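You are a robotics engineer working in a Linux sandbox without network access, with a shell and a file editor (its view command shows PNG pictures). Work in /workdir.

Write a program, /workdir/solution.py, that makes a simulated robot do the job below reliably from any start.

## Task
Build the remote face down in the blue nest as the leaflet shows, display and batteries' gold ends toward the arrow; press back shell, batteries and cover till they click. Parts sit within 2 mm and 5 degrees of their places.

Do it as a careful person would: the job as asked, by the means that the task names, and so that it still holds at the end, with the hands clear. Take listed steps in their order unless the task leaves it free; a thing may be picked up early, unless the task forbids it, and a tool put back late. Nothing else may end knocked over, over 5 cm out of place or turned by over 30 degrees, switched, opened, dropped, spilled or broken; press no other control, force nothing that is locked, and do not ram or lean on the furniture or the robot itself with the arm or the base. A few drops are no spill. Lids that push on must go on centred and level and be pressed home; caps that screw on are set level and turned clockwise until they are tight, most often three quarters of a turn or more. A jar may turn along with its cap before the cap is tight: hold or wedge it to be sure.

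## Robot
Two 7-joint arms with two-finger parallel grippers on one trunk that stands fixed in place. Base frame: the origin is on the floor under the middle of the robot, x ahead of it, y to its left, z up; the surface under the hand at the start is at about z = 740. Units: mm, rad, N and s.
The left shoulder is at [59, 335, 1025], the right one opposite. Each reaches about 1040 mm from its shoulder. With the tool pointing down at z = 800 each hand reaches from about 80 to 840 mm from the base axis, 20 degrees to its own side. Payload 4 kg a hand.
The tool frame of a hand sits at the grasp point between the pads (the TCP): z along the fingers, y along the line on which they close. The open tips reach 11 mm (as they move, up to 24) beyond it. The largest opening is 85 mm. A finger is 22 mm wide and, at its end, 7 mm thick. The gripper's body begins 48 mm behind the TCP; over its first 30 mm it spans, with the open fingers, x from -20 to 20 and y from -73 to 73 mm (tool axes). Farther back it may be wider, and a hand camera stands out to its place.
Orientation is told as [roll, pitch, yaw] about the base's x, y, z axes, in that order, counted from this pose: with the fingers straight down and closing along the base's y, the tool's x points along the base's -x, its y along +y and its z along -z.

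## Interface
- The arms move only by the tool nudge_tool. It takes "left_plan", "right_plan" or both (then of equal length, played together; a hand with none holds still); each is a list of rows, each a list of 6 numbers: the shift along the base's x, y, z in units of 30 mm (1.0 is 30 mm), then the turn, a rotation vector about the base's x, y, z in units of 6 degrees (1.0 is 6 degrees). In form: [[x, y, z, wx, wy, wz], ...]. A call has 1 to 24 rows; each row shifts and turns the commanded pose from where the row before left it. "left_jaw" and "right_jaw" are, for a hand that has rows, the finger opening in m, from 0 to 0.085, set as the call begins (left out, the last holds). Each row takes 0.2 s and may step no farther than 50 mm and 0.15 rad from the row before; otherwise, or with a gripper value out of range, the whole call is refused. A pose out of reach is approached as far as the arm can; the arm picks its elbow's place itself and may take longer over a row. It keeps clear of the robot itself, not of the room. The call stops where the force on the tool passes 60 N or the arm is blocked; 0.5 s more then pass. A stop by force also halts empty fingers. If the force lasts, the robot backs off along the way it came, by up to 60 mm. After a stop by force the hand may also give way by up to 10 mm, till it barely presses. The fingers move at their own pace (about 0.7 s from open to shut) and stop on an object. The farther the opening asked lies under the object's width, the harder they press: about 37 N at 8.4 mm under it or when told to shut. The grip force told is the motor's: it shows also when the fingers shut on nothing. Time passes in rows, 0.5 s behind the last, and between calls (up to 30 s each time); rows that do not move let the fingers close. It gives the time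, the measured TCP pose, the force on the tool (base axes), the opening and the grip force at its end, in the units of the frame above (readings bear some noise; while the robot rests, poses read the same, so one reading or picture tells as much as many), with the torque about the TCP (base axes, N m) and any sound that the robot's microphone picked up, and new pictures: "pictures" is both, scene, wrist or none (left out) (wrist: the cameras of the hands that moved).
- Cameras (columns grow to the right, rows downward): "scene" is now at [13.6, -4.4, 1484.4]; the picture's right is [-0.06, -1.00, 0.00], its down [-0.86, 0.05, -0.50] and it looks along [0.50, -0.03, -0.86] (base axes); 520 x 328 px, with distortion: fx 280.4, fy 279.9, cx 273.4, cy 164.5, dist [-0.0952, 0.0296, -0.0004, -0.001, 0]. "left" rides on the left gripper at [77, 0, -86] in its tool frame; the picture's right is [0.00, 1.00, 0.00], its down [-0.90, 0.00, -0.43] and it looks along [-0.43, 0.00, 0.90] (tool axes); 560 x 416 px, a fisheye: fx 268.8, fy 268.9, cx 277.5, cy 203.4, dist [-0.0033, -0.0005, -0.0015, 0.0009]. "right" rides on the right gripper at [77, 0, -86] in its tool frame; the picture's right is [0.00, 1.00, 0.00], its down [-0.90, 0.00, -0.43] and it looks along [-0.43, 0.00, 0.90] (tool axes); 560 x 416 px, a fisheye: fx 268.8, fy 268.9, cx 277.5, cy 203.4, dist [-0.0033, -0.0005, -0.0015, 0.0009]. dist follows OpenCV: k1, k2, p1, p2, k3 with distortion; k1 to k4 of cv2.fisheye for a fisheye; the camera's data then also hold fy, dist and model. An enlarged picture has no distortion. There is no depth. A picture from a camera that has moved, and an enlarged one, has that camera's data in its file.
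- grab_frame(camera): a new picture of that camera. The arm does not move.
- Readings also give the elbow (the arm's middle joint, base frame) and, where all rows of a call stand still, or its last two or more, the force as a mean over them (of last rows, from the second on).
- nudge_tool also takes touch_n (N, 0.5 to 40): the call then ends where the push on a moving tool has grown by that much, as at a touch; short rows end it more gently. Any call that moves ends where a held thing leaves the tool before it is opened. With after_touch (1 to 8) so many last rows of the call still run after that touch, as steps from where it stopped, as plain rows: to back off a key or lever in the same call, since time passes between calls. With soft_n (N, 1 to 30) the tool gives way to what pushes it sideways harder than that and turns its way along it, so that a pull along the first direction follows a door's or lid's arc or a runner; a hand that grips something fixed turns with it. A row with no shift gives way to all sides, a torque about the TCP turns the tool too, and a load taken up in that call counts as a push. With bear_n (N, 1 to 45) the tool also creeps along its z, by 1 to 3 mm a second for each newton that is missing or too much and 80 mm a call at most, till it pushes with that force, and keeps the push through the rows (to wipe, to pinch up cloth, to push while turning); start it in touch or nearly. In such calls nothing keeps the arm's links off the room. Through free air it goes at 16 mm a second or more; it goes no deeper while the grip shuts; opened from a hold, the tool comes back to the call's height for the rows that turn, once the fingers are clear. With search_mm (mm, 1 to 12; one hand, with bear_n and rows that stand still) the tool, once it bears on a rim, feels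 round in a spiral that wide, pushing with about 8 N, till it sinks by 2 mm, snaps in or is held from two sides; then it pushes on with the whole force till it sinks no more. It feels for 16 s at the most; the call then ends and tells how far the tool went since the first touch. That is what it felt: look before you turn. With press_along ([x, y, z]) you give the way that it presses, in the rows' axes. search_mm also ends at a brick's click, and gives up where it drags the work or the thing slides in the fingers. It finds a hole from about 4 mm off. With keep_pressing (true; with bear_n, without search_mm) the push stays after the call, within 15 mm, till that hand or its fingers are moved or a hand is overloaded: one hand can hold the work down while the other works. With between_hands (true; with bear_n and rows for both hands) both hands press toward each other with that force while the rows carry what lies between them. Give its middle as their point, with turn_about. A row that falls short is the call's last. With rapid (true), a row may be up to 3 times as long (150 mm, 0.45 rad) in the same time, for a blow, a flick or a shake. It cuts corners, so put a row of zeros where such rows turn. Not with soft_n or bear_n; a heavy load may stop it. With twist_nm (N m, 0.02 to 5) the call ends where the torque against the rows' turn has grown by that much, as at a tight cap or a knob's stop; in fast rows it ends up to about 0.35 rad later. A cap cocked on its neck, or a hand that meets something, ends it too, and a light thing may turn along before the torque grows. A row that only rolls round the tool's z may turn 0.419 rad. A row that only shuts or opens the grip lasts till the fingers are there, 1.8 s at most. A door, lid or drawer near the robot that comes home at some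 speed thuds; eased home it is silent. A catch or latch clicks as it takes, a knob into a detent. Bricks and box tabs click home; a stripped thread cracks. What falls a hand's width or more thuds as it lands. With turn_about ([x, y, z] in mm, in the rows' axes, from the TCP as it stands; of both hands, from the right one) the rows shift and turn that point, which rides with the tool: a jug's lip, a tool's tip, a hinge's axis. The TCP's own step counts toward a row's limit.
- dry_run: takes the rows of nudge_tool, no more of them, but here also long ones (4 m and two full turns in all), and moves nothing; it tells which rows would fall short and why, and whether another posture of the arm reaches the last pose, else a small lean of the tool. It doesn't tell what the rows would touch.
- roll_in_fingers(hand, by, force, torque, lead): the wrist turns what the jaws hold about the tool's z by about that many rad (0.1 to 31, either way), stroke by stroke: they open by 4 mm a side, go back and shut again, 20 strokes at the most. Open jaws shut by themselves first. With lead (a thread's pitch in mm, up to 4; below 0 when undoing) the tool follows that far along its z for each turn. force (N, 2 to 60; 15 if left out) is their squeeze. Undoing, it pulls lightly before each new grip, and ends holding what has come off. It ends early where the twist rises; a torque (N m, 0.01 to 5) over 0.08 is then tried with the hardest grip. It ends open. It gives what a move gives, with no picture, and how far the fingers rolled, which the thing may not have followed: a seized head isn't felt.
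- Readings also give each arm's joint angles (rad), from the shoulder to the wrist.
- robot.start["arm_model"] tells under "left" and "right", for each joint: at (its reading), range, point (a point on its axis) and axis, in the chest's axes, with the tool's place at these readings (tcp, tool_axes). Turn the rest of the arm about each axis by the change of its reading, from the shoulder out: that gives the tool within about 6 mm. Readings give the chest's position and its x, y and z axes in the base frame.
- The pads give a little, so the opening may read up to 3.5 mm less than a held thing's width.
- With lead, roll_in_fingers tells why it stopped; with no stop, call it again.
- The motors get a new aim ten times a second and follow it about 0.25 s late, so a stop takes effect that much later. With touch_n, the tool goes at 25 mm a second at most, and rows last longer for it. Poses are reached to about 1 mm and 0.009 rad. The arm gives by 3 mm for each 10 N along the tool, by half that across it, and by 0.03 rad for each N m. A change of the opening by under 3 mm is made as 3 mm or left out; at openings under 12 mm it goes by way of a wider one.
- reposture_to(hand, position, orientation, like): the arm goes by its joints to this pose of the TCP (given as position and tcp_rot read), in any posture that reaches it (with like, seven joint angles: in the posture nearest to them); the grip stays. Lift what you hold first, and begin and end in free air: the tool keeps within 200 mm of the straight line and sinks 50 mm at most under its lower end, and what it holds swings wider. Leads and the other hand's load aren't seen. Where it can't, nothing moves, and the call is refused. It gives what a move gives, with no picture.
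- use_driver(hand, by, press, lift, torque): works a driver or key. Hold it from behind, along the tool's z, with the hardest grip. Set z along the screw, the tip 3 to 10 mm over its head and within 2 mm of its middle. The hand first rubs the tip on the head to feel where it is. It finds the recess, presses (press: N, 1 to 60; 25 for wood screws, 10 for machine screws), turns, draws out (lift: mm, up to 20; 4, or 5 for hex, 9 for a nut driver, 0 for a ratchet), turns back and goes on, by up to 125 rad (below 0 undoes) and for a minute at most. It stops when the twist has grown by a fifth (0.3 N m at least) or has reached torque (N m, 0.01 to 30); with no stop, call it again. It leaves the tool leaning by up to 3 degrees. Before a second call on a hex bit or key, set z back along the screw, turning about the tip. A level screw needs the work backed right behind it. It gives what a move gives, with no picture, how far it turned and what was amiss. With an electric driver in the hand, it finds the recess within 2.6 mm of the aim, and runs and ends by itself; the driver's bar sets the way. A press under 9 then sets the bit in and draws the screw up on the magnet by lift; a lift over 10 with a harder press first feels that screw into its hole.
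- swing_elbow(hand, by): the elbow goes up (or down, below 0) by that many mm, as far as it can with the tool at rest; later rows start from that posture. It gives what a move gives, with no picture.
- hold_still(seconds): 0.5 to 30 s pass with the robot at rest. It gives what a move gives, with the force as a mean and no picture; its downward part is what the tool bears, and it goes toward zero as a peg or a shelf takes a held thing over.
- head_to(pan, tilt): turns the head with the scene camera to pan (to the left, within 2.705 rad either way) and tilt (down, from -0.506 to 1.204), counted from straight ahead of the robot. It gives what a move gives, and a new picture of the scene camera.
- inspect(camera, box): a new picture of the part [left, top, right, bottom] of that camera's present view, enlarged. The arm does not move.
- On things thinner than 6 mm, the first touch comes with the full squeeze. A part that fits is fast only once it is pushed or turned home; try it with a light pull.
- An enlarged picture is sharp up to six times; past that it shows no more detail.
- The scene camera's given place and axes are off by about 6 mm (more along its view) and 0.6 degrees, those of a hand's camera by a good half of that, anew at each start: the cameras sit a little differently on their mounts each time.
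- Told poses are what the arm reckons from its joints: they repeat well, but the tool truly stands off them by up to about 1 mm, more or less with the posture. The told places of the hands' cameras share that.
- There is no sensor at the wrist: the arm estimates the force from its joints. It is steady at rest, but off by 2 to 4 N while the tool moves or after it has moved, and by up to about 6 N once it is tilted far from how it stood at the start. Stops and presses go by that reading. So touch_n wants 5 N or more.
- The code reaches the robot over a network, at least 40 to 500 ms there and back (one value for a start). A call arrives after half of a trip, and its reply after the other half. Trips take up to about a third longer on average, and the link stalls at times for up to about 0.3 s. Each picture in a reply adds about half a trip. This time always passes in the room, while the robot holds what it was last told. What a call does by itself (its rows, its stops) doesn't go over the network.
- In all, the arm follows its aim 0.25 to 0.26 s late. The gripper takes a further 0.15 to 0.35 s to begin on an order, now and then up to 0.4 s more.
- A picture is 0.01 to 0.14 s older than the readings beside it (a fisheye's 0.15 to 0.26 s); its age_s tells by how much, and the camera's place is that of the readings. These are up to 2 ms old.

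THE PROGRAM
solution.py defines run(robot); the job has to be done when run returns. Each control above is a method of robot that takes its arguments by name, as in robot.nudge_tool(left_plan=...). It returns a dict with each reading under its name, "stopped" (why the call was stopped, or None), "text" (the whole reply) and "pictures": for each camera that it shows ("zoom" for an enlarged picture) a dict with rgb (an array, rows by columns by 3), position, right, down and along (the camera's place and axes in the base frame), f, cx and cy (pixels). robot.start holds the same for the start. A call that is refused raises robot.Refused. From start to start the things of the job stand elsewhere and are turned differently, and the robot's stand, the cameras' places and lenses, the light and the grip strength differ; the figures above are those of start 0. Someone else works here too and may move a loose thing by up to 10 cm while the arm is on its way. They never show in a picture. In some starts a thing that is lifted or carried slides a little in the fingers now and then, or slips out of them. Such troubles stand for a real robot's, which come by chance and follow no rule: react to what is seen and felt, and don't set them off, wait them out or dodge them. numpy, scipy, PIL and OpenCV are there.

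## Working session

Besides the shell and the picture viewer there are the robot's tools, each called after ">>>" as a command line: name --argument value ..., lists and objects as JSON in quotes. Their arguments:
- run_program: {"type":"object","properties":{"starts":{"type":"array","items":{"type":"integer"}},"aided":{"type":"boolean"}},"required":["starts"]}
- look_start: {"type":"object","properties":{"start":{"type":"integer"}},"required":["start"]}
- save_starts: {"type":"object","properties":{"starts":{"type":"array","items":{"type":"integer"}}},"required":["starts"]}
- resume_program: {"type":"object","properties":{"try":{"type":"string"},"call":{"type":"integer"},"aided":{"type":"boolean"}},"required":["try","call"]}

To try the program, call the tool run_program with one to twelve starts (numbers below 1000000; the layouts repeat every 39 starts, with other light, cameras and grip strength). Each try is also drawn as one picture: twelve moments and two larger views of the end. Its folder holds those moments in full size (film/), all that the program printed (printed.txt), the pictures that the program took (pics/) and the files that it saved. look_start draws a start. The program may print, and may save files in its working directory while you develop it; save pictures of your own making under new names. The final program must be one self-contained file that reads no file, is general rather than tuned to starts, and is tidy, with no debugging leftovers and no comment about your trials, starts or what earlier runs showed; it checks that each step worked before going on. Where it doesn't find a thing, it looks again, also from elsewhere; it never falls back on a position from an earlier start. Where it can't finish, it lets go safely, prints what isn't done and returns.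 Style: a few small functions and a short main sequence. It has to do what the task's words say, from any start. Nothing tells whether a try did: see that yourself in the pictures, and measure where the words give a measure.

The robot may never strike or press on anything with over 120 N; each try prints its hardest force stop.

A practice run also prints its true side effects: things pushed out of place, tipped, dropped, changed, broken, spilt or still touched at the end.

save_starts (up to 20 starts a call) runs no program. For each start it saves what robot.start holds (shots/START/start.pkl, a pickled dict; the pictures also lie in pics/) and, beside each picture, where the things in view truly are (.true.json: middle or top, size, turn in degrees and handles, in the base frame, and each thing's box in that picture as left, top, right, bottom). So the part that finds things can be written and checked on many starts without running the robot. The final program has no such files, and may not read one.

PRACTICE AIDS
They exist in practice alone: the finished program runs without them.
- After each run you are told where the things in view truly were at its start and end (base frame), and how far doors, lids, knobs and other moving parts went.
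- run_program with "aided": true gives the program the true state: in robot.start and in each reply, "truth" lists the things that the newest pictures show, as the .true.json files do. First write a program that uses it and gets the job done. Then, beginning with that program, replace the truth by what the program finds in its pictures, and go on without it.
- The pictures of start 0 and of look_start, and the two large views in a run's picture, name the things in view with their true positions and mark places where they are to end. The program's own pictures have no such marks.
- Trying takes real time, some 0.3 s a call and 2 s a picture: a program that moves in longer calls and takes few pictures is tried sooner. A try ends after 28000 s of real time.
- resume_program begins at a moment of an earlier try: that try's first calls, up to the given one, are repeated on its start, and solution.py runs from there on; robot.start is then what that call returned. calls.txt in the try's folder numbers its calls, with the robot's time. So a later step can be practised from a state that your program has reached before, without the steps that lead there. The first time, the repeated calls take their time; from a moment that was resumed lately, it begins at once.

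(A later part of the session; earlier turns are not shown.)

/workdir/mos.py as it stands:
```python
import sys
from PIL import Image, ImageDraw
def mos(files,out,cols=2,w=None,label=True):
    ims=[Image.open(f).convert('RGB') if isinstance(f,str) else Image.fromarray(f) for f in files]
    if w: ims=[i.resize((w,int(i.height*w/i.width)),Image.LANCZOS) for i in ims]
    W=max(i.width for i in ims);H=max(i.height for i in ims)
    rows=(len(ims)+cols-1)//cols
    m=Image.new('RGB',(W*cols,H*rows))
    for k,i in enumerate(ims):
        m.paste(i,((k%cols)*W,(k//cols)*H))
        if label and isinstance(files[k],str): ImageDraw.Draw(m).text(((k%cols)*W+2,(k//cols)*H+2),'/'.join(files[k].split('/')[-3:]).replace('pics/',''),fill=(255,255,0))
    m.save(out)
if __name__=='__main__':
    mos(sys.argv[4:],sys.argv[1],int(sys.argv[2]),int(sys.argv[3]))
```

```bash
cd /workdir && cat src/4_bench.py
```

```text
# ---------------------------------------------------------------- the bench


@dataclass(eq=False)
class Part:
    """seat: its place in the front shell's frame. proud: how much higher it rests until it is pressed home.
    drop: how far above its seat the fingers may have to stop. pose: where it was last seen."""
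    name: str
    shape: Shape
    seat: np.ndarray
    proud: float = 0.0
    drop: float = 0.0
    pose: np.ndarray = None
    done: bool = False
    clicked: bool = False
    failed: list = field(default_factory=list)


class Bench:
    """What is known of the room, and the ways of the arms through it."""

    def __init__(self, robot):
        self.robot, self.arms = robot, [Arm(robot, 'left'), Arm(robot, 'right')]
        self.nest = self.shell = self.held = None
        self.parts = [
            Part('front shell', FRONT, pose()),
            Part('display', DISPLAY, pose(45.5, 0, 0.7), drop=4),
            Part('keypad', KEYPAD, pose(-13, 0, -0.9), drop=5),
            Part('infrared window', WINDOW, pose(72.3, 0, 2)),
            Part('circuit board', BOARD, pose(-1, 0, 5)),
            Part('back shell', BACK, pose(0, 0, 4.6), proud=2),
            Part('first battery', BATTERY, pose(-46, 12, 14), proud=5),
            Part('second battery', BATTERY, pose(-46, -12, 14), proud=5),
            Part('battery cover', COVER, pose(-45, 0, 15.2), proud=2)]

    def others(self, part):
        return [other for other in self.parts if other is not part and other.pose is not None]

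    def seats(self, part):
        return [self.shell @ part.seat @ pose(yaw=yaw) for yaw in ((0, 180) if part.shape.twin else (0,))]

    def clash(self, points, part):
        """How far the points would have to rise to clear all but that part."""
        return max([sunk(points, self.nest, FIXTURES)] + [sunk(points, other.pose, other.shape.boxes) for other in self.others(part)
                                                          if norm(other.pose[:2, 3] - points[0, :2]) < 200])

    def intrusion(self, T):
        """How far a hand reaches into the space where the leaflet may stand."""
        x, y, z = carried(inv(self.nest) @ T, np.r_[BULK, spots((-11, 11), (-45, 45), -15)]).T
        return np.where((abs(y) < 370) & (z < 275), x - 112 - 0.45 * z, 0).max(initial=0)

    def parking(self, arm):
        return pose(370, 280 * arm.side + self.nest[1, 3] / 2, 1020, 20 * arm.side)

    def strain(self, arm, T):
        """How awkward a pose is for an arm; infinite if it cannot take it."""
        bulk = carried(T, BULK)
        other = self.parking(self.arms[arm is self.arms[0]])[:2, 3] - [30, 0]
        if not arm.reaches(T) or norm(bulk[:, :2] - other, axis=1).min() < 150 or sunk(bulk, self.nest, FIXTURES, 5) > -8:
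            return np.inf
        return (tilt(T) / 30) ** 2 + self.intrusion(T) / 4 + max(0, norm(arm.wrist(T)) - 690) / 50 - arm.side * T[1, 3] / 1000

    def roomy(self, arm, T):
        """The nearest pose from which the hand can turn all the way round."""
        x, y, z = cruising(T)[:3, 3]
        out = np.array([min(x, self.nest[0, 3] - 40), np.clip(y, self.nest[1, 3] - 330, self.nest[1, 3] + 330)]) - arm.shoulder[:2]
        swing = 310 * np.sin(np.radians(tilt(T)))
        out *= np.clip(norm(out), min(320 + swing, 510), max(700 - swing, 510)) / norm(out)
        return pose(*(arm.shoulder[:2] + out), z, *six(T)[3:])

    def travel(self, arm, T, opening=None, alone=True):
        """Goes up, across and down to a pose, with the other arm out of the way."""
        if alone:
            self.park(self.arms[arm is self.arms[0]])
        turning = abs(arm.unwound(T)[3] - arm.unwound(arm.aim)[3]) > 25
        detour = [self.roomy(arm, arm.aim), self.roomy(arm, T)] if turning else []
        arm.move(cruising(arm.aim), *detour, cruising(T), T, opening=opening, rest=2)

    def park(self, arm):
        if norm(arm.aim[:3, 3] - self.parking(arm)[:3, 3]) > 10:
            self.travel(arm, self.parking(arm), alone=False)


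# ---------------------------------------------------------------- finding things


def on_table(bench):
    return lambda points: (abs(points[..., :2] - bench.nest[:2, 3]) < [390, 600]).all(-1)


def spot_nest(bench):
    """A first idea of where the nest is, from the head."""
    for pan in (0.0, 0.3, -0.3):
        bench.robot.head_to(pan=pan, tilt=0.87)
        view = View(bench.robot.inspect(camera='scene', box=[150, 44, 390, 284])['pictures']['zoom'])
        for score, T in Plan(view, lambda points: points[..., 0] < 820).search(NEST, 1):
            if score > 0.4:
                bench.nest = pose(*T[:3, 3])
                return
    raise Setback('the nest was not found')


def overlook(bench, arm, point, turn=15):
    """A wide view from high above a point of the table."""
    out = point - arm.shoulder[:2]
    out *= np.clip(norm(out), 300, 580) / norm(out)
    camera = pose(*(out + arm.shoulder[:2]), TABLE + 350, np.degrees(np.arctan2(out[1], out[0])) + turn * arm.side)
    bench.travel(arm, camera @ pose(77, 0, -86), 85)
    return arm.look(carried(camera, [110, 0, -350]), 460)


def survey(bench, shift=0):
    return [overlook(bench, arm, bench.nest[:2, 3] + [x + shift, (y + shift) * arm.side])
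            for arm in bench.arms for x, y in ((-190, 330), (-10, 330), (-10, 110), (-190, 110))]


def viewpoint(bench, arm, target, turn, aside, distance=175):
    """A pose from which the hand's camera looks down at a point, leaning toward the shoulder as far as is needed."""
    out = target - arm.shoulder
    frame = pose(*target, np.degrees(np.arctan2(out[1], out[0])))
    hand = pose(yaw=turn * arm.side) @ pose(77 - 0.22 * distance, aside, distance - 86)
    return min((frame @ pose(pitch=-lean) @ hand for lean in range(0, 41, 4)), key=lambda T: bench.strain(arm, T))


def close_views(bench, target, size):
    """Two views of a point from side by side, by the arm that has it easiest."""
    ways = [(arm, [viewpoint(bench, arm, target, turn, aside) for aside in (-42, 42)]) for arm in bench.arms for turn in (30, 180)]
    arm, poses = min(ways, key=lambda way: sum(bench.strain(way[0], T) for T in way[1])
                     + norm(way[0].unwound(way[1][0]) - way[0].unwound(way[0].aim)) / 400)
    views = []
    for T in poses:
        bench.travel(arm, T, 85)
        views.append(arm.look(target, size))
    return views


def measure_nest(bench, plans):
    """Sets both hands' cameras right on the nest, and takes the nest's pose from them."""
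    found = candidates(plans, NEST)
    if not found:
        raise Setback('the nest was not found')
    x, y, _, yaw, _, _ = six(found[0][1])
    bench.nest, seen = pose(x, y, TABLE + 12, yaw), []
    for arm in bench.arms:
        views = []
        for turn, aside, distance in ((30, 0, 260), (30, -30, 175), (120, 0, 175), (210, 30, 175), (295, 0, 175)):
            T = viewpoint(bench, arm, bench.nest[:3, 3], turn, aside, distance)
            if bench.strain(arm, T) < np.inf:
                bench.travel(arm, T, 85)
                views.append(arm.look(bench.nest[:3, 3], 230))
        seen.append(calibrate(arm, views, bench.nest))
    bench.nest = bench.shell = seen[0] @ pose(*six(inv(seen[0]) @ seen[1]) / 2)


def leads(bench, part, plans):
    """Where the plans' views may show the part, the likeliest first: score, shape and pose."""
    found = []
    for shape in (WINDOW, FALLEN_WINDOW) if part.shape in (WINDOW, FALLEN_WINDOW) else (part.shape,):
        for score, T in candidates(plans, shape):
            within = [other for other in bench.others(part) if sunk(T[None, :3, 3], other.pose, other.shape.boxes) > -999]
            taken = any(other.shape is shape for other in within)
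            doubtful = bool(within) and shape is not DISPLAY or T[0, 3] > bench.nest[0, 3] + 170
            if not taken and all(norm(T[:3, 3] - lead[2][:3, 3]) > 8 or lead[1] is not shape for lead in found):
                found.append((score / (1 + doubtful), shape, T))
    return sorted((lead for lead in found if lead[0] > 0.12), key=lambda lead: -lead[0])


def drift(bench, views):
    """What to apply to poses from these views so that the nest in them comes to lie on the known one."""
    return bench.nest @ inv(fit(views, NEST, bench.nest, (2, 1.2, 0.7, 0.5), (0.7, 0.7, 0.5, 0.2, 0.1, 0.1))[0])


def examine(bench, part, guess):
    """Looks closely where the part should be. Tells whether it was there."""
    at_nest = norm(guess[:2, 3] - bench.nest[:2, 3]) < 85
    views = close_views(bench, (bench.nest if at_nest else guess)[:3, 3], 230 if at_nest else 2 * max(part.shape.size) + 70)

    def check(shape, T):
        T, agreement = fit(views, shape, T, (4, 3, 2, 1.2, 0.7, 0.5), (5, 5, 5, 8, shape.sway, shape.sway))
        return agreement * (0.6 + 0.4 * colour_score(views, shape, T)), shape, T
    best = check(part.shape, guess)
    if best[0] < 0.7 or part.shape in (WINDOW, FALLEN_WINDOW):
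        plans = [Plan(view, on_table(bench)) for view in views]
        best = max([best] + [check(shape, T) for _, shape, T in leads(bench, part, plans)[:4]], key=lambda lead: lead[0])
    if best[0] < 0.42:
        return False
    _, part.shape, part.pose = best
    if at_nest:
        part.pose = drift(bench, views) @ part.pose
        follow_shell(bench, views)
    return True


def follow_shell(bench, views):
    """Updates where the front shell sits within the play of the nest."""
    front, back = (next(part for part in bench.parts if part.shape is shape) for shape in (FRONT, BACK))
    if front.done:
        shape, seat = (BACK, back.seat) if back.done else (RIM, front.seat)
        shift = drift(bench, views)
        T, agreement = fit(views, shape, inv(shift) @ bench.shell @ seat, (1.5, 1, 0.7, 0.5), (1, 1, 0.2, 0.6, 0.05, 0.05))
        if agreement > 0.4:
            x, y, _, yaw, _, _ = six(shift @ T)
            bench.shell = pose(x, y, bench.nest[2, 3], yaw)


def locate(bench, part):
    """Finds the part: where it was last seen, else round there, else anywhere on the table."""
    last, part.pose = part.pose, None
    if last is not None and examine(bench, part, last):
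        return
    for shift in (0, 60) if last is None else (None, 0, 60):
        if shift is None:
            arm = min(bench.arms, key=lambda arm: norm(arm.shoulder - last[:3, 3]))
            views = [overlook(bench, arm, last[:2, 3] + [-70, y]) for y in (-50, 50)]
        else:
            views = survey(bench, shift)
        for _, part.shape, T in leads(bench, part, [Plan(view, on_table(bench)) for view in views])[:3]:
            if examine(bench, part, T):
                return
    raise Setback(f'the {part.name} was not found')


def take_stock(bench):
    """Finds the nest and all parts."""
    for arm in bench.arms:
        arm.unfold()
    spot_nest(bench)
    views = survey(bench)
    measure_nest(bench, [Plan(view, on_table(bench)) for view in views])
    plans, unsure = [Plan(view, on_table(bench)) for view in views], []
    for part in sorted(bench.parts, key=lambda part: -part.shape.size[0]):
        score, part.shape, part.pose = (leads(bench, part, plans) or [(0, part.shape, None)])[0]
        if score < 0.3:
            unsure.append(part)
    for part in unsure:
        locate(bench, part)
```

```bash
cd /workdir && cat src/5_task.py src/9_debug.py dev/exp_ir.py
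```

```text
# ---------------------------------------------------------------- handling parts


@dataclass(eq=False)
class Grasp:
    """hand: the hand's pose in the part's frame."""
    arm: Arm
    hand: np.ndarray
    width: float
    cost: float = 0.0


def grip_pose(shape, grip, lean, roll=0.0):
    """The hand's pose in the part's frame, with both fingertips down at the best level."""
    x, y, yaw, width = grip
    hand = pose(x, y, 0, yaw) @ pose(roll=roll) @ pose(pitch=lean) @ pose(-np.clip(lean / 2, -6, 6), 0, tip(width))
    ends = carried(hand, fingertips(width, width))[:, 2].reshape(2, 4, -1)[:, 0]
    return raised(hand, shape.hold[0] - ends.min(1).max())


def grasps(bench, part, leans=(0, 12, -12, 22, -22, 32, -32)):
    """The ways to take the part where it lies, the best first."""
    found = []
    for grip in part.shape.grips:
        slope = six(part.pose @ pose(yaw=grip[2]))[5]
        for lean, roll in product(leans, (0, -slope / 2, -slope) if abs(slope) > 3 else (0,)):
            hand = part.pose @ grip_pose(part.shape, grip, lean, roll)
            rise = max(0, bench.clash(carried(hand, fingertips(grip[3], grip[3] + 6)), part))
            hand = inv(part.pose) @ raised(hand, rise)
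            cost = (8 * (rise / np.ptp(part.shape.hold)) ** 2 + norm(grip[:2]) / 40 + 2 * (lean / 30) ** 2 + 3 * (roll / 8) ** 2
                    + sum(6 * np.exp(-norm(six(inv(hand) @ tried)) / 20) for tried in part.failed))
            found += [Grasp(arm, hand, grip[3], cost + bench.strain(arm, part.pose @ hand)) for arm in bench.arms]
    return sorted((grasp for grasp in found if grasp.cost < np.inf), key=lambda grasp: grasp.cost)


def setting_cost(bench, part, grasp, goal, drop=0.0):
    """How awkward it is to set the part down at the goal with that grasp."""
    hand = goal @ grasp.hand
    fall = max(0, bench.clash(carried(hand, fingertips(grasp.width, grasp.width + 5)), part))
    return bench.strain(grasp.arm, hand) + fall / 2 + 6 * max(0, fall - drop)


def pick(bench, part, grasp):
    """Takes the part up, after a last look from right above it."""
    arm = grasp.arm
    bench.travel(arm, raised(part.pose @ grasp.hand, 40), grasp.width + 22)
    view = arm.look(part.pose[:3, 3], 2 * max(part.shape.size) + 40)
    seen, agreement = fit([view], part.shape, part.pose, (2, 1.2, 0.7, 0.5), (1, 1, 0.1, 1, 0.1, 0.1))
    if agreement < 0.35:
        raise Setback(f'the {part.name} has moved')
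    hand = seen @ grasp.hand
    arm.move(raised(hand, 28), opening=grasp.width + 6, rest=3)
    arm.move(raised(hand, 14), raised(hand, -0.7), step=4, touch_n=7)
    arm.move(opening=grasp.width - (4 if grasp.width > 15 else 8), rest=5)
    if abs(arm.opening - grasp.width + 0.3) > 2:
        part.failed.append(grasp.hand)
        let_go(arm, grasp.width + 6)
        raise Setback(f'the grip on the {part.name} missed')
    bench.held = part, grasp
    held = inv(arm.pose) @ seen
    grasp.hand = inv(pose(y=-carried(held, [*grasp.hand[:2, 3], 0])[1]) @ held)
    arm.move(raised(arm.aim, 12), step=4)


def let_go(arm, opening):
    arm.move(opening=opening, rest=4)
    arm.move(raised(arm.aim, 15), step=5)


def lower(bench, goal):
    """Lowers the held part onto the goal till it touches, and lets go."""
    part, grasp = bench.held
    grasp.arm.move(raised(goal @ grasp.hand, -3), step=2, touch_n=6)
    part.pose, bench.held = goal, None
    let_go(grasp.arm, grasp.width + 5)


def measure_grip(bench):
    """Sees how the held part sits in the fingers. Gives the view, with the part blanked."""
    part, grasp = bench.held
    shape, guess = part.shape, grasp.arm.pose @ inv(grasp.hand)
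    if shape is KEYPAD:
        squash = 1 - abs(grasp.hand[:2, 1]) * max(0, 1 - grasp.arm.opening / grasp.width)
        shape = replace(shape, edges=shape.edges * [*squash, 1, 1, 1, 1, 1], boxes=())
    view = grasp.arm.look(guess[:3, 3], 200)
    sway = shape.sway / 8
    seen, agreement = fit([view], shape, guess, (2, 1.2, 0.7, 0.5), (1.5, 0.7, 0.3, 1.5, sway, sway / 2))
    slid, better = fit([view], shape, guess, (8, 5, 3, 2, 1.2, 0.7, 0.5), (6, 2, 4, 8, 6 * sway, 2 * sway))
    if better > agreement + 0.1:
        seen, agreement = slid, better
    if agreement < 0.3:
        part.failed.append(grasp.hand)
        raise Setback(f'the {part.name} is not in the fingers as it should be')
    grasp.hand = inv(seen) @ view.hand
    view.blank(shape, seen)
    return view


def insert(bench, seat):
    """Brings the held part over its seat, lines it up by sight and sets it in."""
    part, grasp = bench.held
    goal = raised(seat, part.proud)
    bench.travel(grasp.arm, raised(goal @ grasp.hand, 26))
    for height in (11, 8):
        goal = raised(inv(drift(bench, [measure_grip(bench)])) @ seat, part.proud)
        if setting_cost(bench, part, grasp, goal, part.drop + 2) > 25:
            raise Setback(f'the {part.name} cannot be set in as it is held')
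        grasp.arm.move(raised(goal @ grasp.hand, height), step=8, rest=2)
    lower(bench, goal)


def free_spots(bench, part, yaws):
    """Level poses on the bare table before the trays, clear of all other parts."""
    length, width, _ = np.add(part.shape.size, 22)
    outline = np.array(spots(np.linspace(-length, length, 15), np.linspace(-width, width, 9), 0.5))
    poses = [pose(x, y, TABLE, yaw) for x in np.arange(420, bench.nest[0, 3] - 120, 35) for y in range(-280, 281, 35) for yaw in yaws]
    return [raised(T, -part.shape.underside[0, 2]) for T in poses if bench.clash(carried(T, outline), part) < 0]


def best_way(bench, part, options, goals, drop=0.0, worth=lambda goal: 0):
    """The cost, grasp and goal that go best together."""
    ways = [(grasp.cost + setting_cost(bench, part, grasp, goal, drop) + worth(goal), grasp, goal) for grasp in options for goal in goals]
    return min(ways, key=lambda way: way[0], default=(np.inf, None, None))


def set_aside(bench, part, yaws=(0, 90, -90, 180)):
    """Moves the part, or the one in the fingers, to a free spot that both arms reach."""
    def worth(goal):
        return norm(goal[:2, 3] - [450, 0]) / 150 + abs(six(goal)[3]) / 90
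    options = [bench.held[1]] if bench.held else grasps(bench, part)[:8]
    cost, grasp, goal = best_way(bench, part, options, sorted(free_spots(bench, part, yaws), key=worth)[:60], 6, worth)
    if cost == np.inf:
        raise Setback(f'there is no way to move the {part.name} aside')
    if not bench.held:
        pick(bench, part, grasp)
    bench.travel(grasp.arm, raised(goal @ grasp.hand, 22))
    lower(bench, goal)


def fetch(bench, part):
    """Takes the part to its seat; or, if no grasp suits both places, to a spot from where one will."""
    options = grasps(bench, part)
    seats = bench.seats(part)
    cost, grasp, goal = best_way(bench, part, options, [raised(seat, part.proud) for seat in seats], part.drop)
    if not options or cost > options[0].cost + 12:
        return set_aside(bench, part)
    pick(bench, part, grasp)
    insert(bench, raised(goal, -part.proud))


def reach_to_press(bench, point):
    """Brings the shut fingertips of the handier arm over a point. Gives that arm and its pose at the point."""
    ways = [(arm, pose(*point) @ grip_pose(RIM, (0, 0, yaw, 0), lean)) for arm in bench.arms
            for yaw in six(bench.shell)[3] + np.array([0, 180]) for lean in (0, 12, -12, 22, -22, 32, -32)]
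    arm, hand = min(ways, key=lambda way: bench.strain(*way) + norm(way[0].unwound(way[1]) - way[0].unwound(way[0].aim)) / 800)
    bench.travel(arm, raised(hand, 25), 0)
    arm.move(raised(hand, 5), step=10, rest=2)
    return arm, hand


def press(bench, part):
    arm, hand = reach_to_press(bench, carried(part.pose, [0, 0, part.shape.size[2]]))
    reply = arm.move(raised(hand, -part.proud - 14), step=1.5, touch_n=34)
    part.clicked |= 'snap' in reply['text'] or 'click' in reply['text']
    arm.move(raised(hand, 15), step=6)
    part.pose = raised(part.pose, -part.proud) if part.clicked else part.pose


# ---------------------------------------------------------------- the job


def offset(bench, part):
    """How the part lies relative to its seat: x, y, z, yaw, pitch and roll."""
    return min((six(inv(seat) @ part.pose) for seat in bench.seats(part)), key=lambda off: abs(off[3]))


def overlap(a, b):
    """Whether one part lies over or through another, and by how much its underside is then the higher one."""
    points = carried(inv(b.pose) @ a.pose, a.shape.underside)
    within = (abs(points[:, :2]) < np.subtract(b.shape.size[:2], 1.5)).all(1)
    return points[within, 2].mean() - b.shape.underside[0, 2] if within.any() else None


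def in_the_way(bench, part):
    """A loose part that lies on the nest or on this part, if there is one."""
    for other in bench.others(part):
        if other.done:
            continue
        if (abs(carried(inv(bench.nest) @ other.pose, other.shape.underside)[:, :2]) < [84, 38]).all(1).any():
            return other
    return None


def seated(bench, part):
    x, y, z, yaw, pitch, roll = offset(bench, part)
    return np.hypot(x, y) < 1.8 and abs(z) < 1.3 and abs(yaw) < 3.5 and np.hypot(pitch, roll) < 4.2


def resting(bench, part):
    x, y, z, yaw, pitch, roll = offset(bench, part)
    return np.hypot(x, y) < 2.2 and z < part.proud + 2.5 and abs(yaw) < 4 and np.hypot(pitch, roll) < 8


def advance(bench, part):
    """Looks at the part and takes the next action that brings it nearer to its seat."""
    blocker = in_the_way(bench, part)
    if blocker:
        locate(bench, blocker)
        return set_aside(bench, blocker)
    locate(bench, part)
    if seated(bench, part) and (part.clicked or not part.proud):
        part.done = True
        if part.shape is FRONT:
            x, y, _, yaw, _, _ = six(part.pose)
            bench.shell = pose(x, y, bench.nest[2, 3], yaw)
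    elif part.proud and resting(bench, part):
        press(bench, part)
    else:
        fetch(bench, part)


def recover(bench):
    """After a setback, puts down what is still held and frees the hands."""
    if bench.held:
        part, grasp = bench.held
        grasp.arm.move(rest=3)
        if grasp.arm.opening > grasp.width - 2.5:
            return set_aside(bench, part)
        x, y, _, yaw, _, _ = six(grasp.arm.pose @ inv(grasp.hand))
        part.pose, bench.held = pose(x, y, TABLE + 6, yaw), None


def install(bench, part):
    for _ in range(12):
        try:
            recover(bench)
            advance(bench, part)
        except Setback as setback:
            print('Trying again:', setback)
        if part.done:
            return True
    return False


def run(robot):
    bench = Bench(robot)
    take_stock(bench)
    all(install(bench, part) for part in bench.parts)
    recover(bench)
    for arm in bench.arms:
        bench.park(arm)
    missing = [part.name for part in bench.parts if not part.done]
    print('Not in place: ' + ', '.join(missing) if missing else 'The remote is built.')


# ================= DEBUG (not part of the final program)
import pickle, traceback, time as _time, sys as _sys
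np.set_printoptions(suppress=True, linewidth=220, precision=2)
import io
_out, _print = io.StringIO(), print
def print(*a): _print(*a, file=_out)
LOG, TAG, B = [], ['start'], [None]
def _rel(T):
    b = B[0]
    return six(inv(b.nest) @ T).round(1) if b and b.nest is not None and T is not None else None
_read = Arm.read
def _read2(self, reply):
    self.reply = reply
    return _read(self, reply)
Arm.read = _read2
_look = Arm.look
def _look2(self, target, size):
    v = _look(self, target, size)
    v.index = len(LOG)
    LOG.append(dict(rgb=v.rgb, f=v.focal, cx=v.centre[0], cy=v.centre[1], position=v.told[:3, 3], right=v.told[:3, 0], down=v.told[:3, 1], along=v.told[:3, 2],
                    tag=' '.join(TAG[-2:]), hand=self.name, H=v.hand, jaw=v.opening, truth=self.reply.get('truth'), fits=[], cal=self.camera_error))
    return v
Arm.look = _look2
_move = Arm.move
def _move2(self, *g, **k):
    try:
        return _move(self, *g, **k)
    finally:
        r = self.reply; h = self.name
        heard = [l for l in r['text'].split('\n') if 'heard' in l]
        if r['stopped'] or heard or 'touch_n' in k or 'bear_n' in k or (not g and 'opening' in k) or (g and norm(g[-1][:3, 3] - self.pose[:3, 3]) > 2):
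            print(f"      mv {h[0]} t{r['time']:.0f}", _rel(self.pose), 'miss', (self.pose[:3, 3] - g[-1][:3, 3]).round(1) if g else '', 'F', r[h + '_wrist_force'], 'w', r[h + '_grip_width'], r[h + '_finger_force'], (r['stopped'] or '')[:90], heard or '')
Arm.move = _move2
_fit = fit
NAMES = {id(v): k for k, v in list(globals().items()) if isinstance(v, Shape)}
def fit(views, shape, guess, *a, **k):
    T, q = _fit(views, shape, guess, *a, **k)
    who = _sys._getframe(1).f_code.co_name
    if who not in ('<genexpr>', '<listcomp>', 'candidates', 'calibrate'):
        for v in views:
            if hasattr(v, 'index'): LOG[v.index]['fits'].append((who, NAMES.get(id(shape)), T, q, guess))
        print(f"      fit {who} {NAMES.get(id(shape))} {[getattr(v, 'index', -1) for v in views]} q{q:.2f}", _rel(T), 'd', six(inv(guess) @ T).round(1))
    return T, q
def _wrap(name):
    f = globals()[name]
    def g(*a, **k):
        part = next((x for x in a if isinstance(x, Part)), None)
        if isinstance(a[0], Bench): B[0] = a[0]
        gr = next((x for x in a if isinstance(x, Grasp)), None)
        print('  ' * (len(TAG) - 1) + name, part.name if part else '', (gr.arm.name, six(gr.hand).round(1), gr.width, round(gr.cost, 1)) if gr else '')
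        TAG.append(name + (' ' + part.name.split()[0] if part else ''))
        try:
            return f(*a, **k)
        finally:
            TAG.pop()
            b = B[0]
            if name == 'locate' and part.pose is not None:
                off = offset(b, part)
                print('      =>', part.name, NAMES[id(part.shape)], _rel(part.pose), ('off %s' % off.round(1)) if norm(off[:2]) < 30 else '')
            if name == 'take_stock' and b.nest is not None:
                print('nest', six(b.nest), [six(arm.camera_error) for arm in b.arms])
                for p in b.parts: print('   ', p.name, NAMES[id(p.shape)], _rel(p.pose))
    globals()[name] = g
for _n in ('take_stock', 'measure_nest', 'survey', 'locate', 'pick', 'insert', 'set_aside', 'press', 'pull_apart', 'stand_up', 'coax', 'untangle'):
    if _n in globals(): _wrap(_n)
_run = run
def run(robot):
    try:
        _run(robot)
    except Exception:
        traceback.print_exc(file=_out)
    finally:
        for z in LOG: z['rgb'] = cv2.imencode('.jpg', np.ascontiguousarray(z['rgb']), [1, 97])[1]
        pickle.dump(LOG, open('log.pkl', 'wb'))
        b = B[0]
        print('cpu', round(_time.process_time()), 'pictures', len(LOG), 'done', [p.name for p in b.parts if p.done] if b else None)
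        open('dbg.txt', 'w').write(_out.getvalue())
        _print(_out.getvalue()[-160:])
def _run(robot):
    bench = Bench(robot); take_stock(bench)
    install(bench, bench.parts[0])
    part = bench.parts[3]
    locate(bench, part)
    cost, grasp, seat = best_way(bench, part, grasps(bench, part), bench.seats(part))
    pick(bench, part, grasp); arm = grasp.arm
    arm.move(opening=0, rest=4)
    rel = inv(bench.shell) @ seat
    bench.travel(arm, raised(seat @ grasp.hand, 20))
    for dx, dy in [(0, 0), (.5, 0), (-.5, 0), (0, .5), (0, -.5), (1, 0), (-1, 0), (0, 1), (0, -1), (1.5, 0), (-1.5, 0), (0, 1.5), (0, 0)]:
        view = measure_grip(bench)
        sh = inv(drift(bench, [view])) @ bench.shell
        sh, q = fit([view], RIM, sh, (1.5, 1, .7, .5), (1, 1, .05, .6, .05, .05))
        goal = pose(dx, dy) @ sh @ rel
        arm.move(raised(goal @ grasp.hand, 5), step=4, rest=2)
        arm.move(raised(goal @ grasp.hand, -3), step=1, touch_n=5)
        print('RESULT', dx, dy, 'at', six(inv(sh @ rel) @ arm.pose @ inv(grasp.hand)).round(1), arm.reply[arm.name + '_wrist_force'])
        arm.move(raised(goal @ grasp.hand, 10), step=3, rest=3)
```

```bash
cd /workdir && cat show.py crop.py resid.py truth.py; cat runs/025_start2/dbg.txt | cut -c1-220 | tail -90
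```

```text
import pickle,sys
import numpy as np, cv2
from mos import mos
run=sys.argv[1]; L=pickle.load(open(f'runs/{run}/log.pkl','rb'))
cols=int(sys.argv[2]); w=int(sys.argv[3])
sel=sys.argv[4:]
exec(open('/workdir/dev/off.py').read())
def g(i,z):
    z=dict(z); z['rgb']=rgb(z)
    if z.get('fits'):
        a=FakeArm(); a.camera_error=z['cal']; a.opening=z['jaw']; a.pose=z['H']
        last={n:(globals()[n],T) for who,n,T,q,g0 in sorted(z['fits'],key=lambda f:f[3]) if n}
        im=draw(View(z,a),list(last.values()))
        cv2.putText(im,f"{i} {z.get('tag','')}",(4,20),0,0.7,(255,255,0),2); return im
    im=np.clip(z['rgb']*(235/np.percentile(z['rgb'],99.5)),0,255).astype(np.uint8).copy()
    cv2.putText(im,f"{i} {z.get('tag','')}",(4,20),0,0.7,(255,255,0),2); return im
idx=[]
for s in sel:
    if ':' in s: a,b=s.split(':'); idx+=list(range(len(L)))[int(a or 0):int(b) if b else None]
    elif s.lstrip('-').isdigit(): idx.append(int(s))
    else: idx+=[i for i,z in enumerate(L) if s in z.get('tag','')]
mos([g(i,L[i]) for i in idx or range(len(L))],'/tmp/m.png',cols,w)
"""crop.py RUN cols width mm idx... : crops round the last best non-nest fit, raw and with overlay"""
import sys,pickle
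exec(open('/workdir/dev/off.py').read())
L=pickle.load(open(f'runs/{sys.argv[1]}/log.pkl','rb')); mm=float(sys.argv[4]); w=int(sys.argv[3]); out=[]
for i in map(int,sys.argv[5:]):
    z=dict(L[i]); z['rgb']=rgb(z); a=FakeArm(); a.camera_error=z['cal']; a.opening=z['jaw']; a.pose=z['H']; v=View(z,a)
    who,n,T,q,g=max([f for f in z['fits'] if f[1] not in('NEST','RIM')],key=lambda f:f[3])
    c=v.pixels(T[:3,3]); r=mm/2*v.focal/carried(inv(v.camera),T[:3,3])[2]; k=w/2/r
    M=np.float32([[k,0,w/2-k*c[0]],[0,k,w/2-k*c[1]]])
    im=cv2.warpAffine(np.clip((z['rgb']/np.percentile(z['rgb'],99.5))**.7*245,0,255).astype(np.uint8),M,(w,w),flags=cv2.INTER_CUBIC)
    P=carried(T,outline(globals()[n],T,v.camera[:3,3])[0])
    for u in (v.pixels(P[v.shows(P)])-c)*k+w/2: cv2.circle(im,(int(u[0]*16),int(u[1]*16)),16,(0,255,255),-1,cv2.LINE_AA,4)
    cv2.putText(im,f"{i} {n}",(4,20),0,0.6,(255,255,0),2); out.append(im)
mos(out,'/tmp/m.png',int(sys.argv[2]),w)
"""resid.py SHAPE who-filter RUN.. : residuals per edge group over logged stereo fits"""
import sys,pickle
exec(open('/workdir/dev/off.py').read())
name,whof=sys.argv[1:3]; sh=globals()[name]
def V(z):
    z=dict(z); z['rgb']=rgb(z); a=FakeArm(); a.camera_error=z['cal']; a.opening=z['jaw']; a.pose=z['H']; return View(z,a)
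E_=sh.edges; key=[(round(e[2],1),round(e[3],1),int(e[6]),)+((round(e[4]),round(e[5]),round(e[0]*abs(e[4])+e[1]*abs(e[5]),1)) if min(abs(e[4]),abs(e[5]))<1e-6 and (i and (E_[i-1,4:6]==e[4:6]).all() or i+1<len(E_) and (E_[i+1,4:6]==e[4:6]).all()) else ('round',)) for i,e in enumerate(E_)]
G={}; Q=[]
for run in sys.argv[3:]:
  for f in glob.glob(f'runs/{run}/log.pkl'):
    L=pickle.load(open(f,'rb')); seen=set()
    for i,z in enumerate(L):
        F=[f for f in z['fits'] if f[1]==name and f[0]==whof]
        if not F or i in seen: continue
        who,n,T,q,g=max(F,key=lambda f:f[3])
        if q<.5: continue
        idx=[j for j in (i,i+1) if j<len(L) and any(np.array_equal(f[2],T) for f in L[j]['fits'])]; seen|=set(idx)
        W=[V(L[j]) for j in idx]; T,q2=fit(W,sh,T,(1.2,.7,.5),(3,3,3 if len(W)>1 else .3,3,sh.sway,sh.sway)); Q.append(f'{q:.2f}>{q2:.2f}')
        for v in W:
            m=match(v,sh,T,1.0); sel=[np.argmin(norm(E_[:,:2]-p[:2],axis=1)) for p in m[0]] if not sh.rolls else np.where(v.shows(carried(T,outline(sh,T,v.camera[:3,3])[0])))[0]
            if not len(m[0]): continue
            r=misses(v,T,m); eye=carried(inv(T),v.camera[:3,3])
            for k,ri,w in zip(sel,r,m[3]):
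                s=(E_[k,4:6]@(eye[:2]-E_[k,:2]))/eye[2]
                G.setdefault(key[k],[]).append((s,ri,w))
print(*Q[:24])
for k,a in G.items():
    a=np.array(a); o=[]
    for lo,hi in ((-9,-.3),(-.3,0),(0,.3),(.3,9)):
        b=a[(a[:,0]>lo)&(a[:,0]<=hi)&(a[:,2]>.5)]
        o.append(f'{np.median(b[:,1]):5.2f}±{np.median(abs(b[:,1]-np.median(b[:,1]))):.2f}' if len(b)>4 else ' '*10)
    if len(a)>int(__import__('os').environ.get('MIN',0)): print(str(k).replace('np.float64','').replace('(','').replace(')','').ljust(34),f'w{a[:,2].mean():.2f}',' '.join(o))
import json,glob,sys
def truth(s):
    out={}
    for c in ['scene','left','right']:
        try: d=json.load(open(f'shots/{s}/pics/000_{c}.true.json'))
        except: continue
        for t in d['things']:
            out[(t['name'],tuple(t['centre']))]=t
    return sorted(out.values(),key=lambda t:t['name'])
if __name__=='__main__':
  for s in map(int,sys.argv[1:]):
    print('start',s)
    for t in truth(s):
        print('  ',t['name'].ljust(16),t['centre'],t['size'],t['yaw'],t['tilt'],t['foot_top_z'],{k:v for k,v in t.items() if k not in('name','centre','size','yaw','tilt','foot_top_z','box')} or '')
      fit check WINDOW [25, 26] q0.95 [  71.1 -264.4   -8.2    7.6    0.4   -0.2] d [-0.9  0.1  0.9 -0.3  1.8 -0.2]
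      fit check WINDOW [25, 26] q0.91 [  71.1 -264.5   -8.3    7.7    0.9   -0.7] d [-0.1 -0.1 -0.2  0.3  0.2 -0.7]
      fit check FALLEN_WINDOW [25, 26] q0.36 [  67.  -264.9   -0.4    7.6   -0.    -0.1] d [-2.4  0.   0.3  0.1 -0.  -0. ]
      fit check FALLEN_WINDOW [25, 26] q0.40 [  75.  -263.9   -0.1 -172.6    0.    -0.3] d [ 2.1 -2.5 -7.4  0.8  0.1 -0.1]
      fit check FALLEN_WINDOW [25, 26] q0.34 [  77.  -259.6   -2.8   97.6   -0.1    0.1] d [-0.  -0.1  0.2  0.5 -0.   0. ]
      => infrared window WINDOW [  71.1 -264.4   -8.2    7.6    0.4   -0.2] 
pick infrared window ('right', array([  0.8,   0. ,  29.5, 180. ,  12. ,   0. ]), 18, np.float64(0.2))
      fit pick WINDOW [27] q1.00 [  71.1 -264.8   -8.2    7.6    0.4   -0.2] d [-0.  -0.4  0.   0.1  0.   0. ]
      mv r t175 [  71.9 -264.3   20.1 -172.1   11.8    0.4] miss [-0.2  0.2 -0.5] F [-1.6, -0.2, 1.2] w 24.5 0.0  
      mv r t178 [  72.4 -264.1   21.2 -172.1   11.4    0.4] miss  F [-1.7, 1.2, 3.9] w 18.0 16.6  
      mv r t180 [  71.9 -264.8   32.8 -172.1   11.3    0.4] miss  F [-1.2, 0.2, 0.2] w 18.0 16.4  
      fit measure_grip WINDOW [28] q0.74 [72.6 -0.3 21.8  0.1 -0.2  0. ] d [ 0.4 -0.1 -0.1 -0.   0.   0. ]
      fit measure_grip WINDOW [28] q1.00 [69.7 -0.8 16.1  0.2  0.5  0. ] d [-2.5 -0.5 -5.8  0.   0.7  0. ]
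      fit drift NEST [28] q0.38 [-0.  -0.4  0.   0.  -0.   0. ] d [-0.  -0.4  0.   0.  -0.   0. ]
      fit _run RIM [28] q0.11 [-0.1 -0.4  0.  -0.1 -0.   0. ] d [-0.2  0.   0.  -0.  -0.  -0. ]
      mv r t187 [ 75.1   0.4  34.4 179.8  12.4   0.1] miss [-0.2  0.4  0.1] F [-0.5, 0.2, 2.1] w 18.0 16.4  
RESULT 0 0 at [-0.3  0.4 -2.9 -0.2  0.1  0. ] [-0.5, 0.2, 2.1]
      fit measure_grip WINDOW [29] q1.00 [73.3 -0.3 12.6 -0.3 -0.5  0. ] d [ 0.1 -0.1 -0.   0.  -0.   0. ]
      fit measure_grip WINDOW [29] q1.00 [73.3 -0.3 12.4 -0.2 -1.2  0.1] d [ 0.1 -0.1 -0.2  0.2 -0.7  0. ]
      fit drift NEST [29] q0.39 [ 0.1 -0.2 -0.1  0.   0.   0. ] d [ 0.1 -0.2 -0.1  0.   0.   0. ]
      fit _run RIM [29] q0.12 [ 0.1 -0.2 -0.1 -0.1  0.   0. ] d [-0.1 -0.   0.   0.  -0.   0. ]
      mv r t193 [  75.9   -0.    34.2 -179.7   12.5    0.1] miss [-0.  -0.4  0. ] F [-1.1, 0.4, 0.6] w 18.0 17.2  
RESULT 0.5 0 at [ 0.5 -0.4 -3.   0.2 -0.   0. ] [-1.1, 0.4, 0.6]
      fit measure_grip WINDOW [30] q1.00 [73.1  0.  11.7 -0.5 -0.   0. ] d [ 0.3  0.   0.  -0.2 -0.  -0. ]
      fit measure_grip WINDOW [30] q1.00 [73.2  0.  11.8 -0.7 -0.6  0. ] d [ 0.4  0.   0.1 -0.4 -0.6  0. ]
      fit drift NEST [30] q0.40 [ 0.1 -0.2 -0.   0.1 -0.   0. ] d [ 0.1 -0.2 -0.   0.1 -0.   0. ]
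      fit _run RIM [30] q0.12 [-0.  -0.2 -0.  -0.  -0.   0. ] d [-0.2 -0.   0.   0.  -0.   0. ]
      mv r t199 [  75.     0.1   33.8 -179.7   12.5    0.1] miss [ 0.4 -0.4 -0.5] F [0.2, 0.9, 1.6] w 18.0 16.7  
RESULT -0.5 0 at [-0.1 -0.4 -3.5  0.  -0.   0. ] [0.2, 0.9, 1.6]
      fit measure_grip WINDOW [31] q1.00 [71.5  0.3 12.   0.4 -0.   0. ] d [-0.3  0.2 -0.   0.4  0.   0. ]
      fit measure_grip WINDOW [31] q1.00 [71.3  0.3 11.6  0.9  0.4  0. ] d [-0.5  0.2 -0.4  0.9  0.4 -0. ]
      fit drift NEST [31] q0.41 [ 0.2 -0.1 -0.  -0.  -0.  -0. ] d [ 0.2 -0.1 -0.  -0.  -0.  -0. ]
      fit _run RIM [31] q0.11 [ 0.  -0.  -0.  -0.1 -0.  -0. ] d [-0.3 -0.   0.   0.  -0.   0. ]
      mv r t205 [ 75.2   0.9  34.3 179.7  12.5   0. ] miss [-0.2  0.1  0. ] F [-1.3, -0.1, 0.2] w 18.0 16.6  
RESULT 0 0.5 at [-0.2  0.7 -3.  -0.1 -0.   0.2] [-1.3, -0.1, 0.2]
      fit measure_grip WINDOW [32] q1.00 [72.7  0.3 12.5  0.1 -0.   0.2] d [-0.1 -0.3 -0.   0.3 -0.   0. ]
      fit measure_grip WINDOW [32] q1.00 [72.6  0.3 12.2  0.3 -0.3  0.2] d [-0.2 -0.3 -0.3  0.5 -0.3  0. ]
      fit drift NEST [32] q0.46 [-0.3 -0.2  0.   0.   0.   0. ] d [-0.3 -0.2  0.   0.   0.   0. ]
      fit _run RIM [32] q0.12 [-0.3 -0.2  0.  -0.1  0.   0. ] d [-0.1 -0.   0.   0.  -0.   0. ]
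      mv r t211 [ 75.1   0.2  33.8 179.3  12.5   0.5] miss [-0.1  0.2 -0.5] F [-1.8, -0.2, 0.6] w 18.0 16.6  
RESULT 0 -0.5 at [-0.1 -0.5 -3.5 -0.3 -0.  -0.3] [-1.8, -0.2, 0.6]
      fit measure_grip WINDOW [33] q1.00 [72.  -0.3 12.  -0.4 -0.  -0.3] d [ 0.2  0.3 -0.   0.   0.  -0. ]
      fit measure_grip WINDOW [33] q1.00 [71.7 -0.3 11.4 -0.4  0.3 -0.3] d [-0.1  0.3 -0.6  0.   0.3 -0. ]
      fit drift NEST [33] q0.42 [ 0.1  0.  -0.1 -0.   0.  -0. ] d [ 0.1  0.  -0.1 -0.   0.  -0. ]
      fit _run RIM [33] q0.12 [-0.   0.  -0.1 -0.1  0.  -0. ] d [-0.3 -0.   0.   0.1 -0.   0. ]
      mv r t217 [ 76.4   0.1  33.9 179.7  12.5   0. ] miss [ 0.1 -0.2 -0.4] F [-1.2, 1.9, 1.0] w 18.0 17.1  
RESULT 1 0 at [ 1.1 -0.2 -3.4  0.2 -0.   0.2] [-1.2, 1.9, 1.0]
      fit measure_grip WINDOW [34] q1.00 [73.6  0.  12.  -0.6  0.   0.2] d [-0.4  0.2 -0.  -0.3  0.  -0. ]
      fit measure_grip WINDOW [34] q1.00 [73.3  0.  11.4 -1.   0.3  0.2] d [-0.7  0.2 -0.7 -0.7  0.3 -0. ]
      fit drift NEST [34] q0.41 [-0.1 -0.   0.  -0.1 -0.  -0. ] d [-0.1 -0.   0.  -0.1 -0.  -0. ]
      fit _run RIM [34] q0.11 [-0.3 -0.   0.  -0.2 -0.  -0. ] d [-0.3 -0.   0.   0.  -0.   0. ]
      mv r t223 [ 74.   -0.   34.6 179.8  12.5   0.6] miss [-0.4 -0.   0.2] F [-0.7, -0.1, 0.6] w 18.0 17.3  
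RESULT -1 0 at [-1.4 -0.3 -2.8 -0.1  0.  -0.4] [-0.7, -0.1, 0.6]
      fit measure_grip WINDOW [35] q1.00 [70.9 -0.4 12.5 -0.2  0.   0.2] d [ 0.  -0.2 -0.1  0.   0.   0. ]
      fit measure_grip WINDOW [35] q1.00 [70.2 -0.4 11.1 -0.1  0.5  0.2] d [-0.7 -0.2 -1.4  0.1  0.5  0. ]
      fit drift NEST [35] q0.42 [-0.1 -0.1 -0.   0.   0.   0. ] d [-0.1 -0.1 -0.   0.   0.   0. ]
      fit _run RIM [35] q0.11 [-0.2 -0.1 -0.  -0.1  0.   0. ] d [-0.2 -0.   0.   0.  -0.   0. ]
      mv r t230 [  75.5    1.5   34.8 -179.9   12.5    0.3] miss [0.1 0.2 0.4] F [-2.6, 0.3, 0.3] w 18.0 17.1  
RESULT 0 1 at [ 0.1  1.1 -2.6  0.2  0.  -0.1] [-2.6, 0.3, 0.3]
      fit measure_grip WINDOW [36] q1.00 [72.1  0.2 11.9  0.3  0.  -0.2] d [ 0.1 -0.1 -0.   0.2  0.   0. ]
      fit measure_grip WINDOW [36] q1.00 [71.9  0.2 11.5  0.5  0.  -0.2] d [-0.1 -0.1 -0.4  0.4 -0.   0. ]
      fit drift NEST [36] q0.39 [ 0.  -0.4  0.   0.1 -0.   0. ] d [ 0.  -0.4  0.   0.1 -0.   0. ]
      fit _run RIM [36] q0.11 [-0.1 -0.4  0.  -0.1 -0.   0. ] d [-0.2 -0.   0.   0.  -0.   0. ]
      mv r t236 [ 75.3  -0.8  34.4 179.6  12.5   0.3] miss [-0.1  0.  -0.1] F [-0.6, 0.7, 1.7] w 18.0 16.5  
RESULT 0 -1 at [-0.1 -1.  -3.1 -0.2  0.  -0.1] [-0.6, 0.7, 1.7]
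      fit measure_grip WINDOW [37] q1.00 [71.8 -1.4 12.2 -0.3  0.  -0.1] d [ 0.1  0.  -0.  -0.1  0.  -0. ]
      fit measure_grip WINDOW [37] q1.00 [71.8 -1.4 12.3 -0.4  0.2 -0.1] d [ 0.1  0.   0.  -0.2  0.1  0. ]
      fit drift NEST [37] q0.42 [-0.1 -0.2  0.   0.1 -0.   0. ] d [-0.1 -0.2  0.   0.1 -0.   0. ]
      fit _run RIM [37] q0.11 [-0.1 -0.2  0.  -0.1 -0.   0. ] d [-0.2  0.   0.  -0.  -0.  -0. ]
      mv r t242 [  77.1   -0.2   34.4 -180.    12.5   -0.2] miss [ 0.4 -0.4 -0.1] F [-0.9, 0.7, 2.1] w 18.0 16.5  
RESULT 1.5 0 at [ 1.9 -0.2 -3.1  0.3  0.   0.3] [-0.9, 0.7, 2.1]
      fit measure_grip WINDOW [38] q1.00 [73.7 -0.3 12.2 -0.5  0.  -0.1] d [ 0.2  0.2  0.  -0.1 -0.  -0. ]
      fit measure_grip WINDOW [38] q1.00 [73.9 -0.3 12.6 -0.8 -0.6 -0.1] d [ 0.5  0.2  0.4 -0.5 -0.6  0. ]
      fit drift NEST [38] q0.44 [ 0.  -0.1 -0.1  0.   0.   0. ] d [ 0.  -0.1 -0.1  0.   0.   0. ]
      fit _run RIM [38] q0.11 [-0.1 -0.  -0.1 -0.2  0.   0. ] d [-0.2  0.   0.  -0.  -0.  -0. ]
      mv r t248 [  74.     1.1   34.  -179.9   12.5    0.3] miss [ 0.5  0.9 -0.4] F [-1.4, 0.0, 0.1] w 18.0 16.3  
RESULT -1.5 0 at [-1.1  0.8 -3.4  0.2  0.  -0.1] [-1.4, 0.0, 0.1]
      fit measure_grip WINDOW [39] q1.00 [70.2 -0.4 11.7  0.1  0.   0.4] d [-0.7 -0.  -0.   0.   0.   0. ]
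      fit measure_grip WINDOW [39] q1.00 [69.8 -0.4 11.2  0.1  0.6  0.4] d [-1.  -0.  -0.6  0.1  0.6  0. ]
      fit drift NEST [39] q0.44 [-0.3 -0.2  0.1  0.  -0.   0. ] d [-0.3 -0.2  0.1  0.  -0.   0. ]
      fit _run RIM [39] q0.12 [-0.6 -0.2  0.1 -0.1 -0.   0. ] d [-0.4  0.   0.   0.  -0.   0. ]
      mv r t254 [  75.2    1.6   34.4 -179.8   12.6    0.3] miss [-0.1 -0.  -0.2] F [-0.5, 0.8, 2.1] w 18.0 16.7  
RESULT 0 1.5 at [-0.   1.4 -3.2  0.3 -0.1 -0.1] [-0.5, 0.8, 2.1]
      fit measure_grip WINDOW [40] q1.00 [72.2  1.2 12.3 -0.3 -0.1  0.3] d [-0.1  0.  -0.   0.2  0.   0. ]
      fit measure_grip WINDOW [40] q1.00 [72.1  1.2 12.1 -0.1  0.1  0.3] d [-0.2  0.  -0.2  0.4  0.2 -0. ]
      fit drift NEST [40] q0.46 [-0.3 -0.2  0.   0.   0.   0. ] d [-0.3 -0.2  0.   0.   0.   0. ]
      fit _run RIM [40] q0.10 [-0.6 -0.1  0.  -0.1  0.   0. ] d [-0.4 -0.   0.   0.  -0.   0. ]
      mv r t260 [ 75.    0.6  34.6 179.7  12.5   0.4] miss [-0.3  0.4  0.1] F [-1.6, 0.7, 1.9] w 18.0 17.3  
RESULT 0 0 at [-0.4  0.3 -2.9 -0.1  0.1 -0.2] [-1.6, 0.7, 1.9]
cpu 24 pictures 41 done ['front shell']
```

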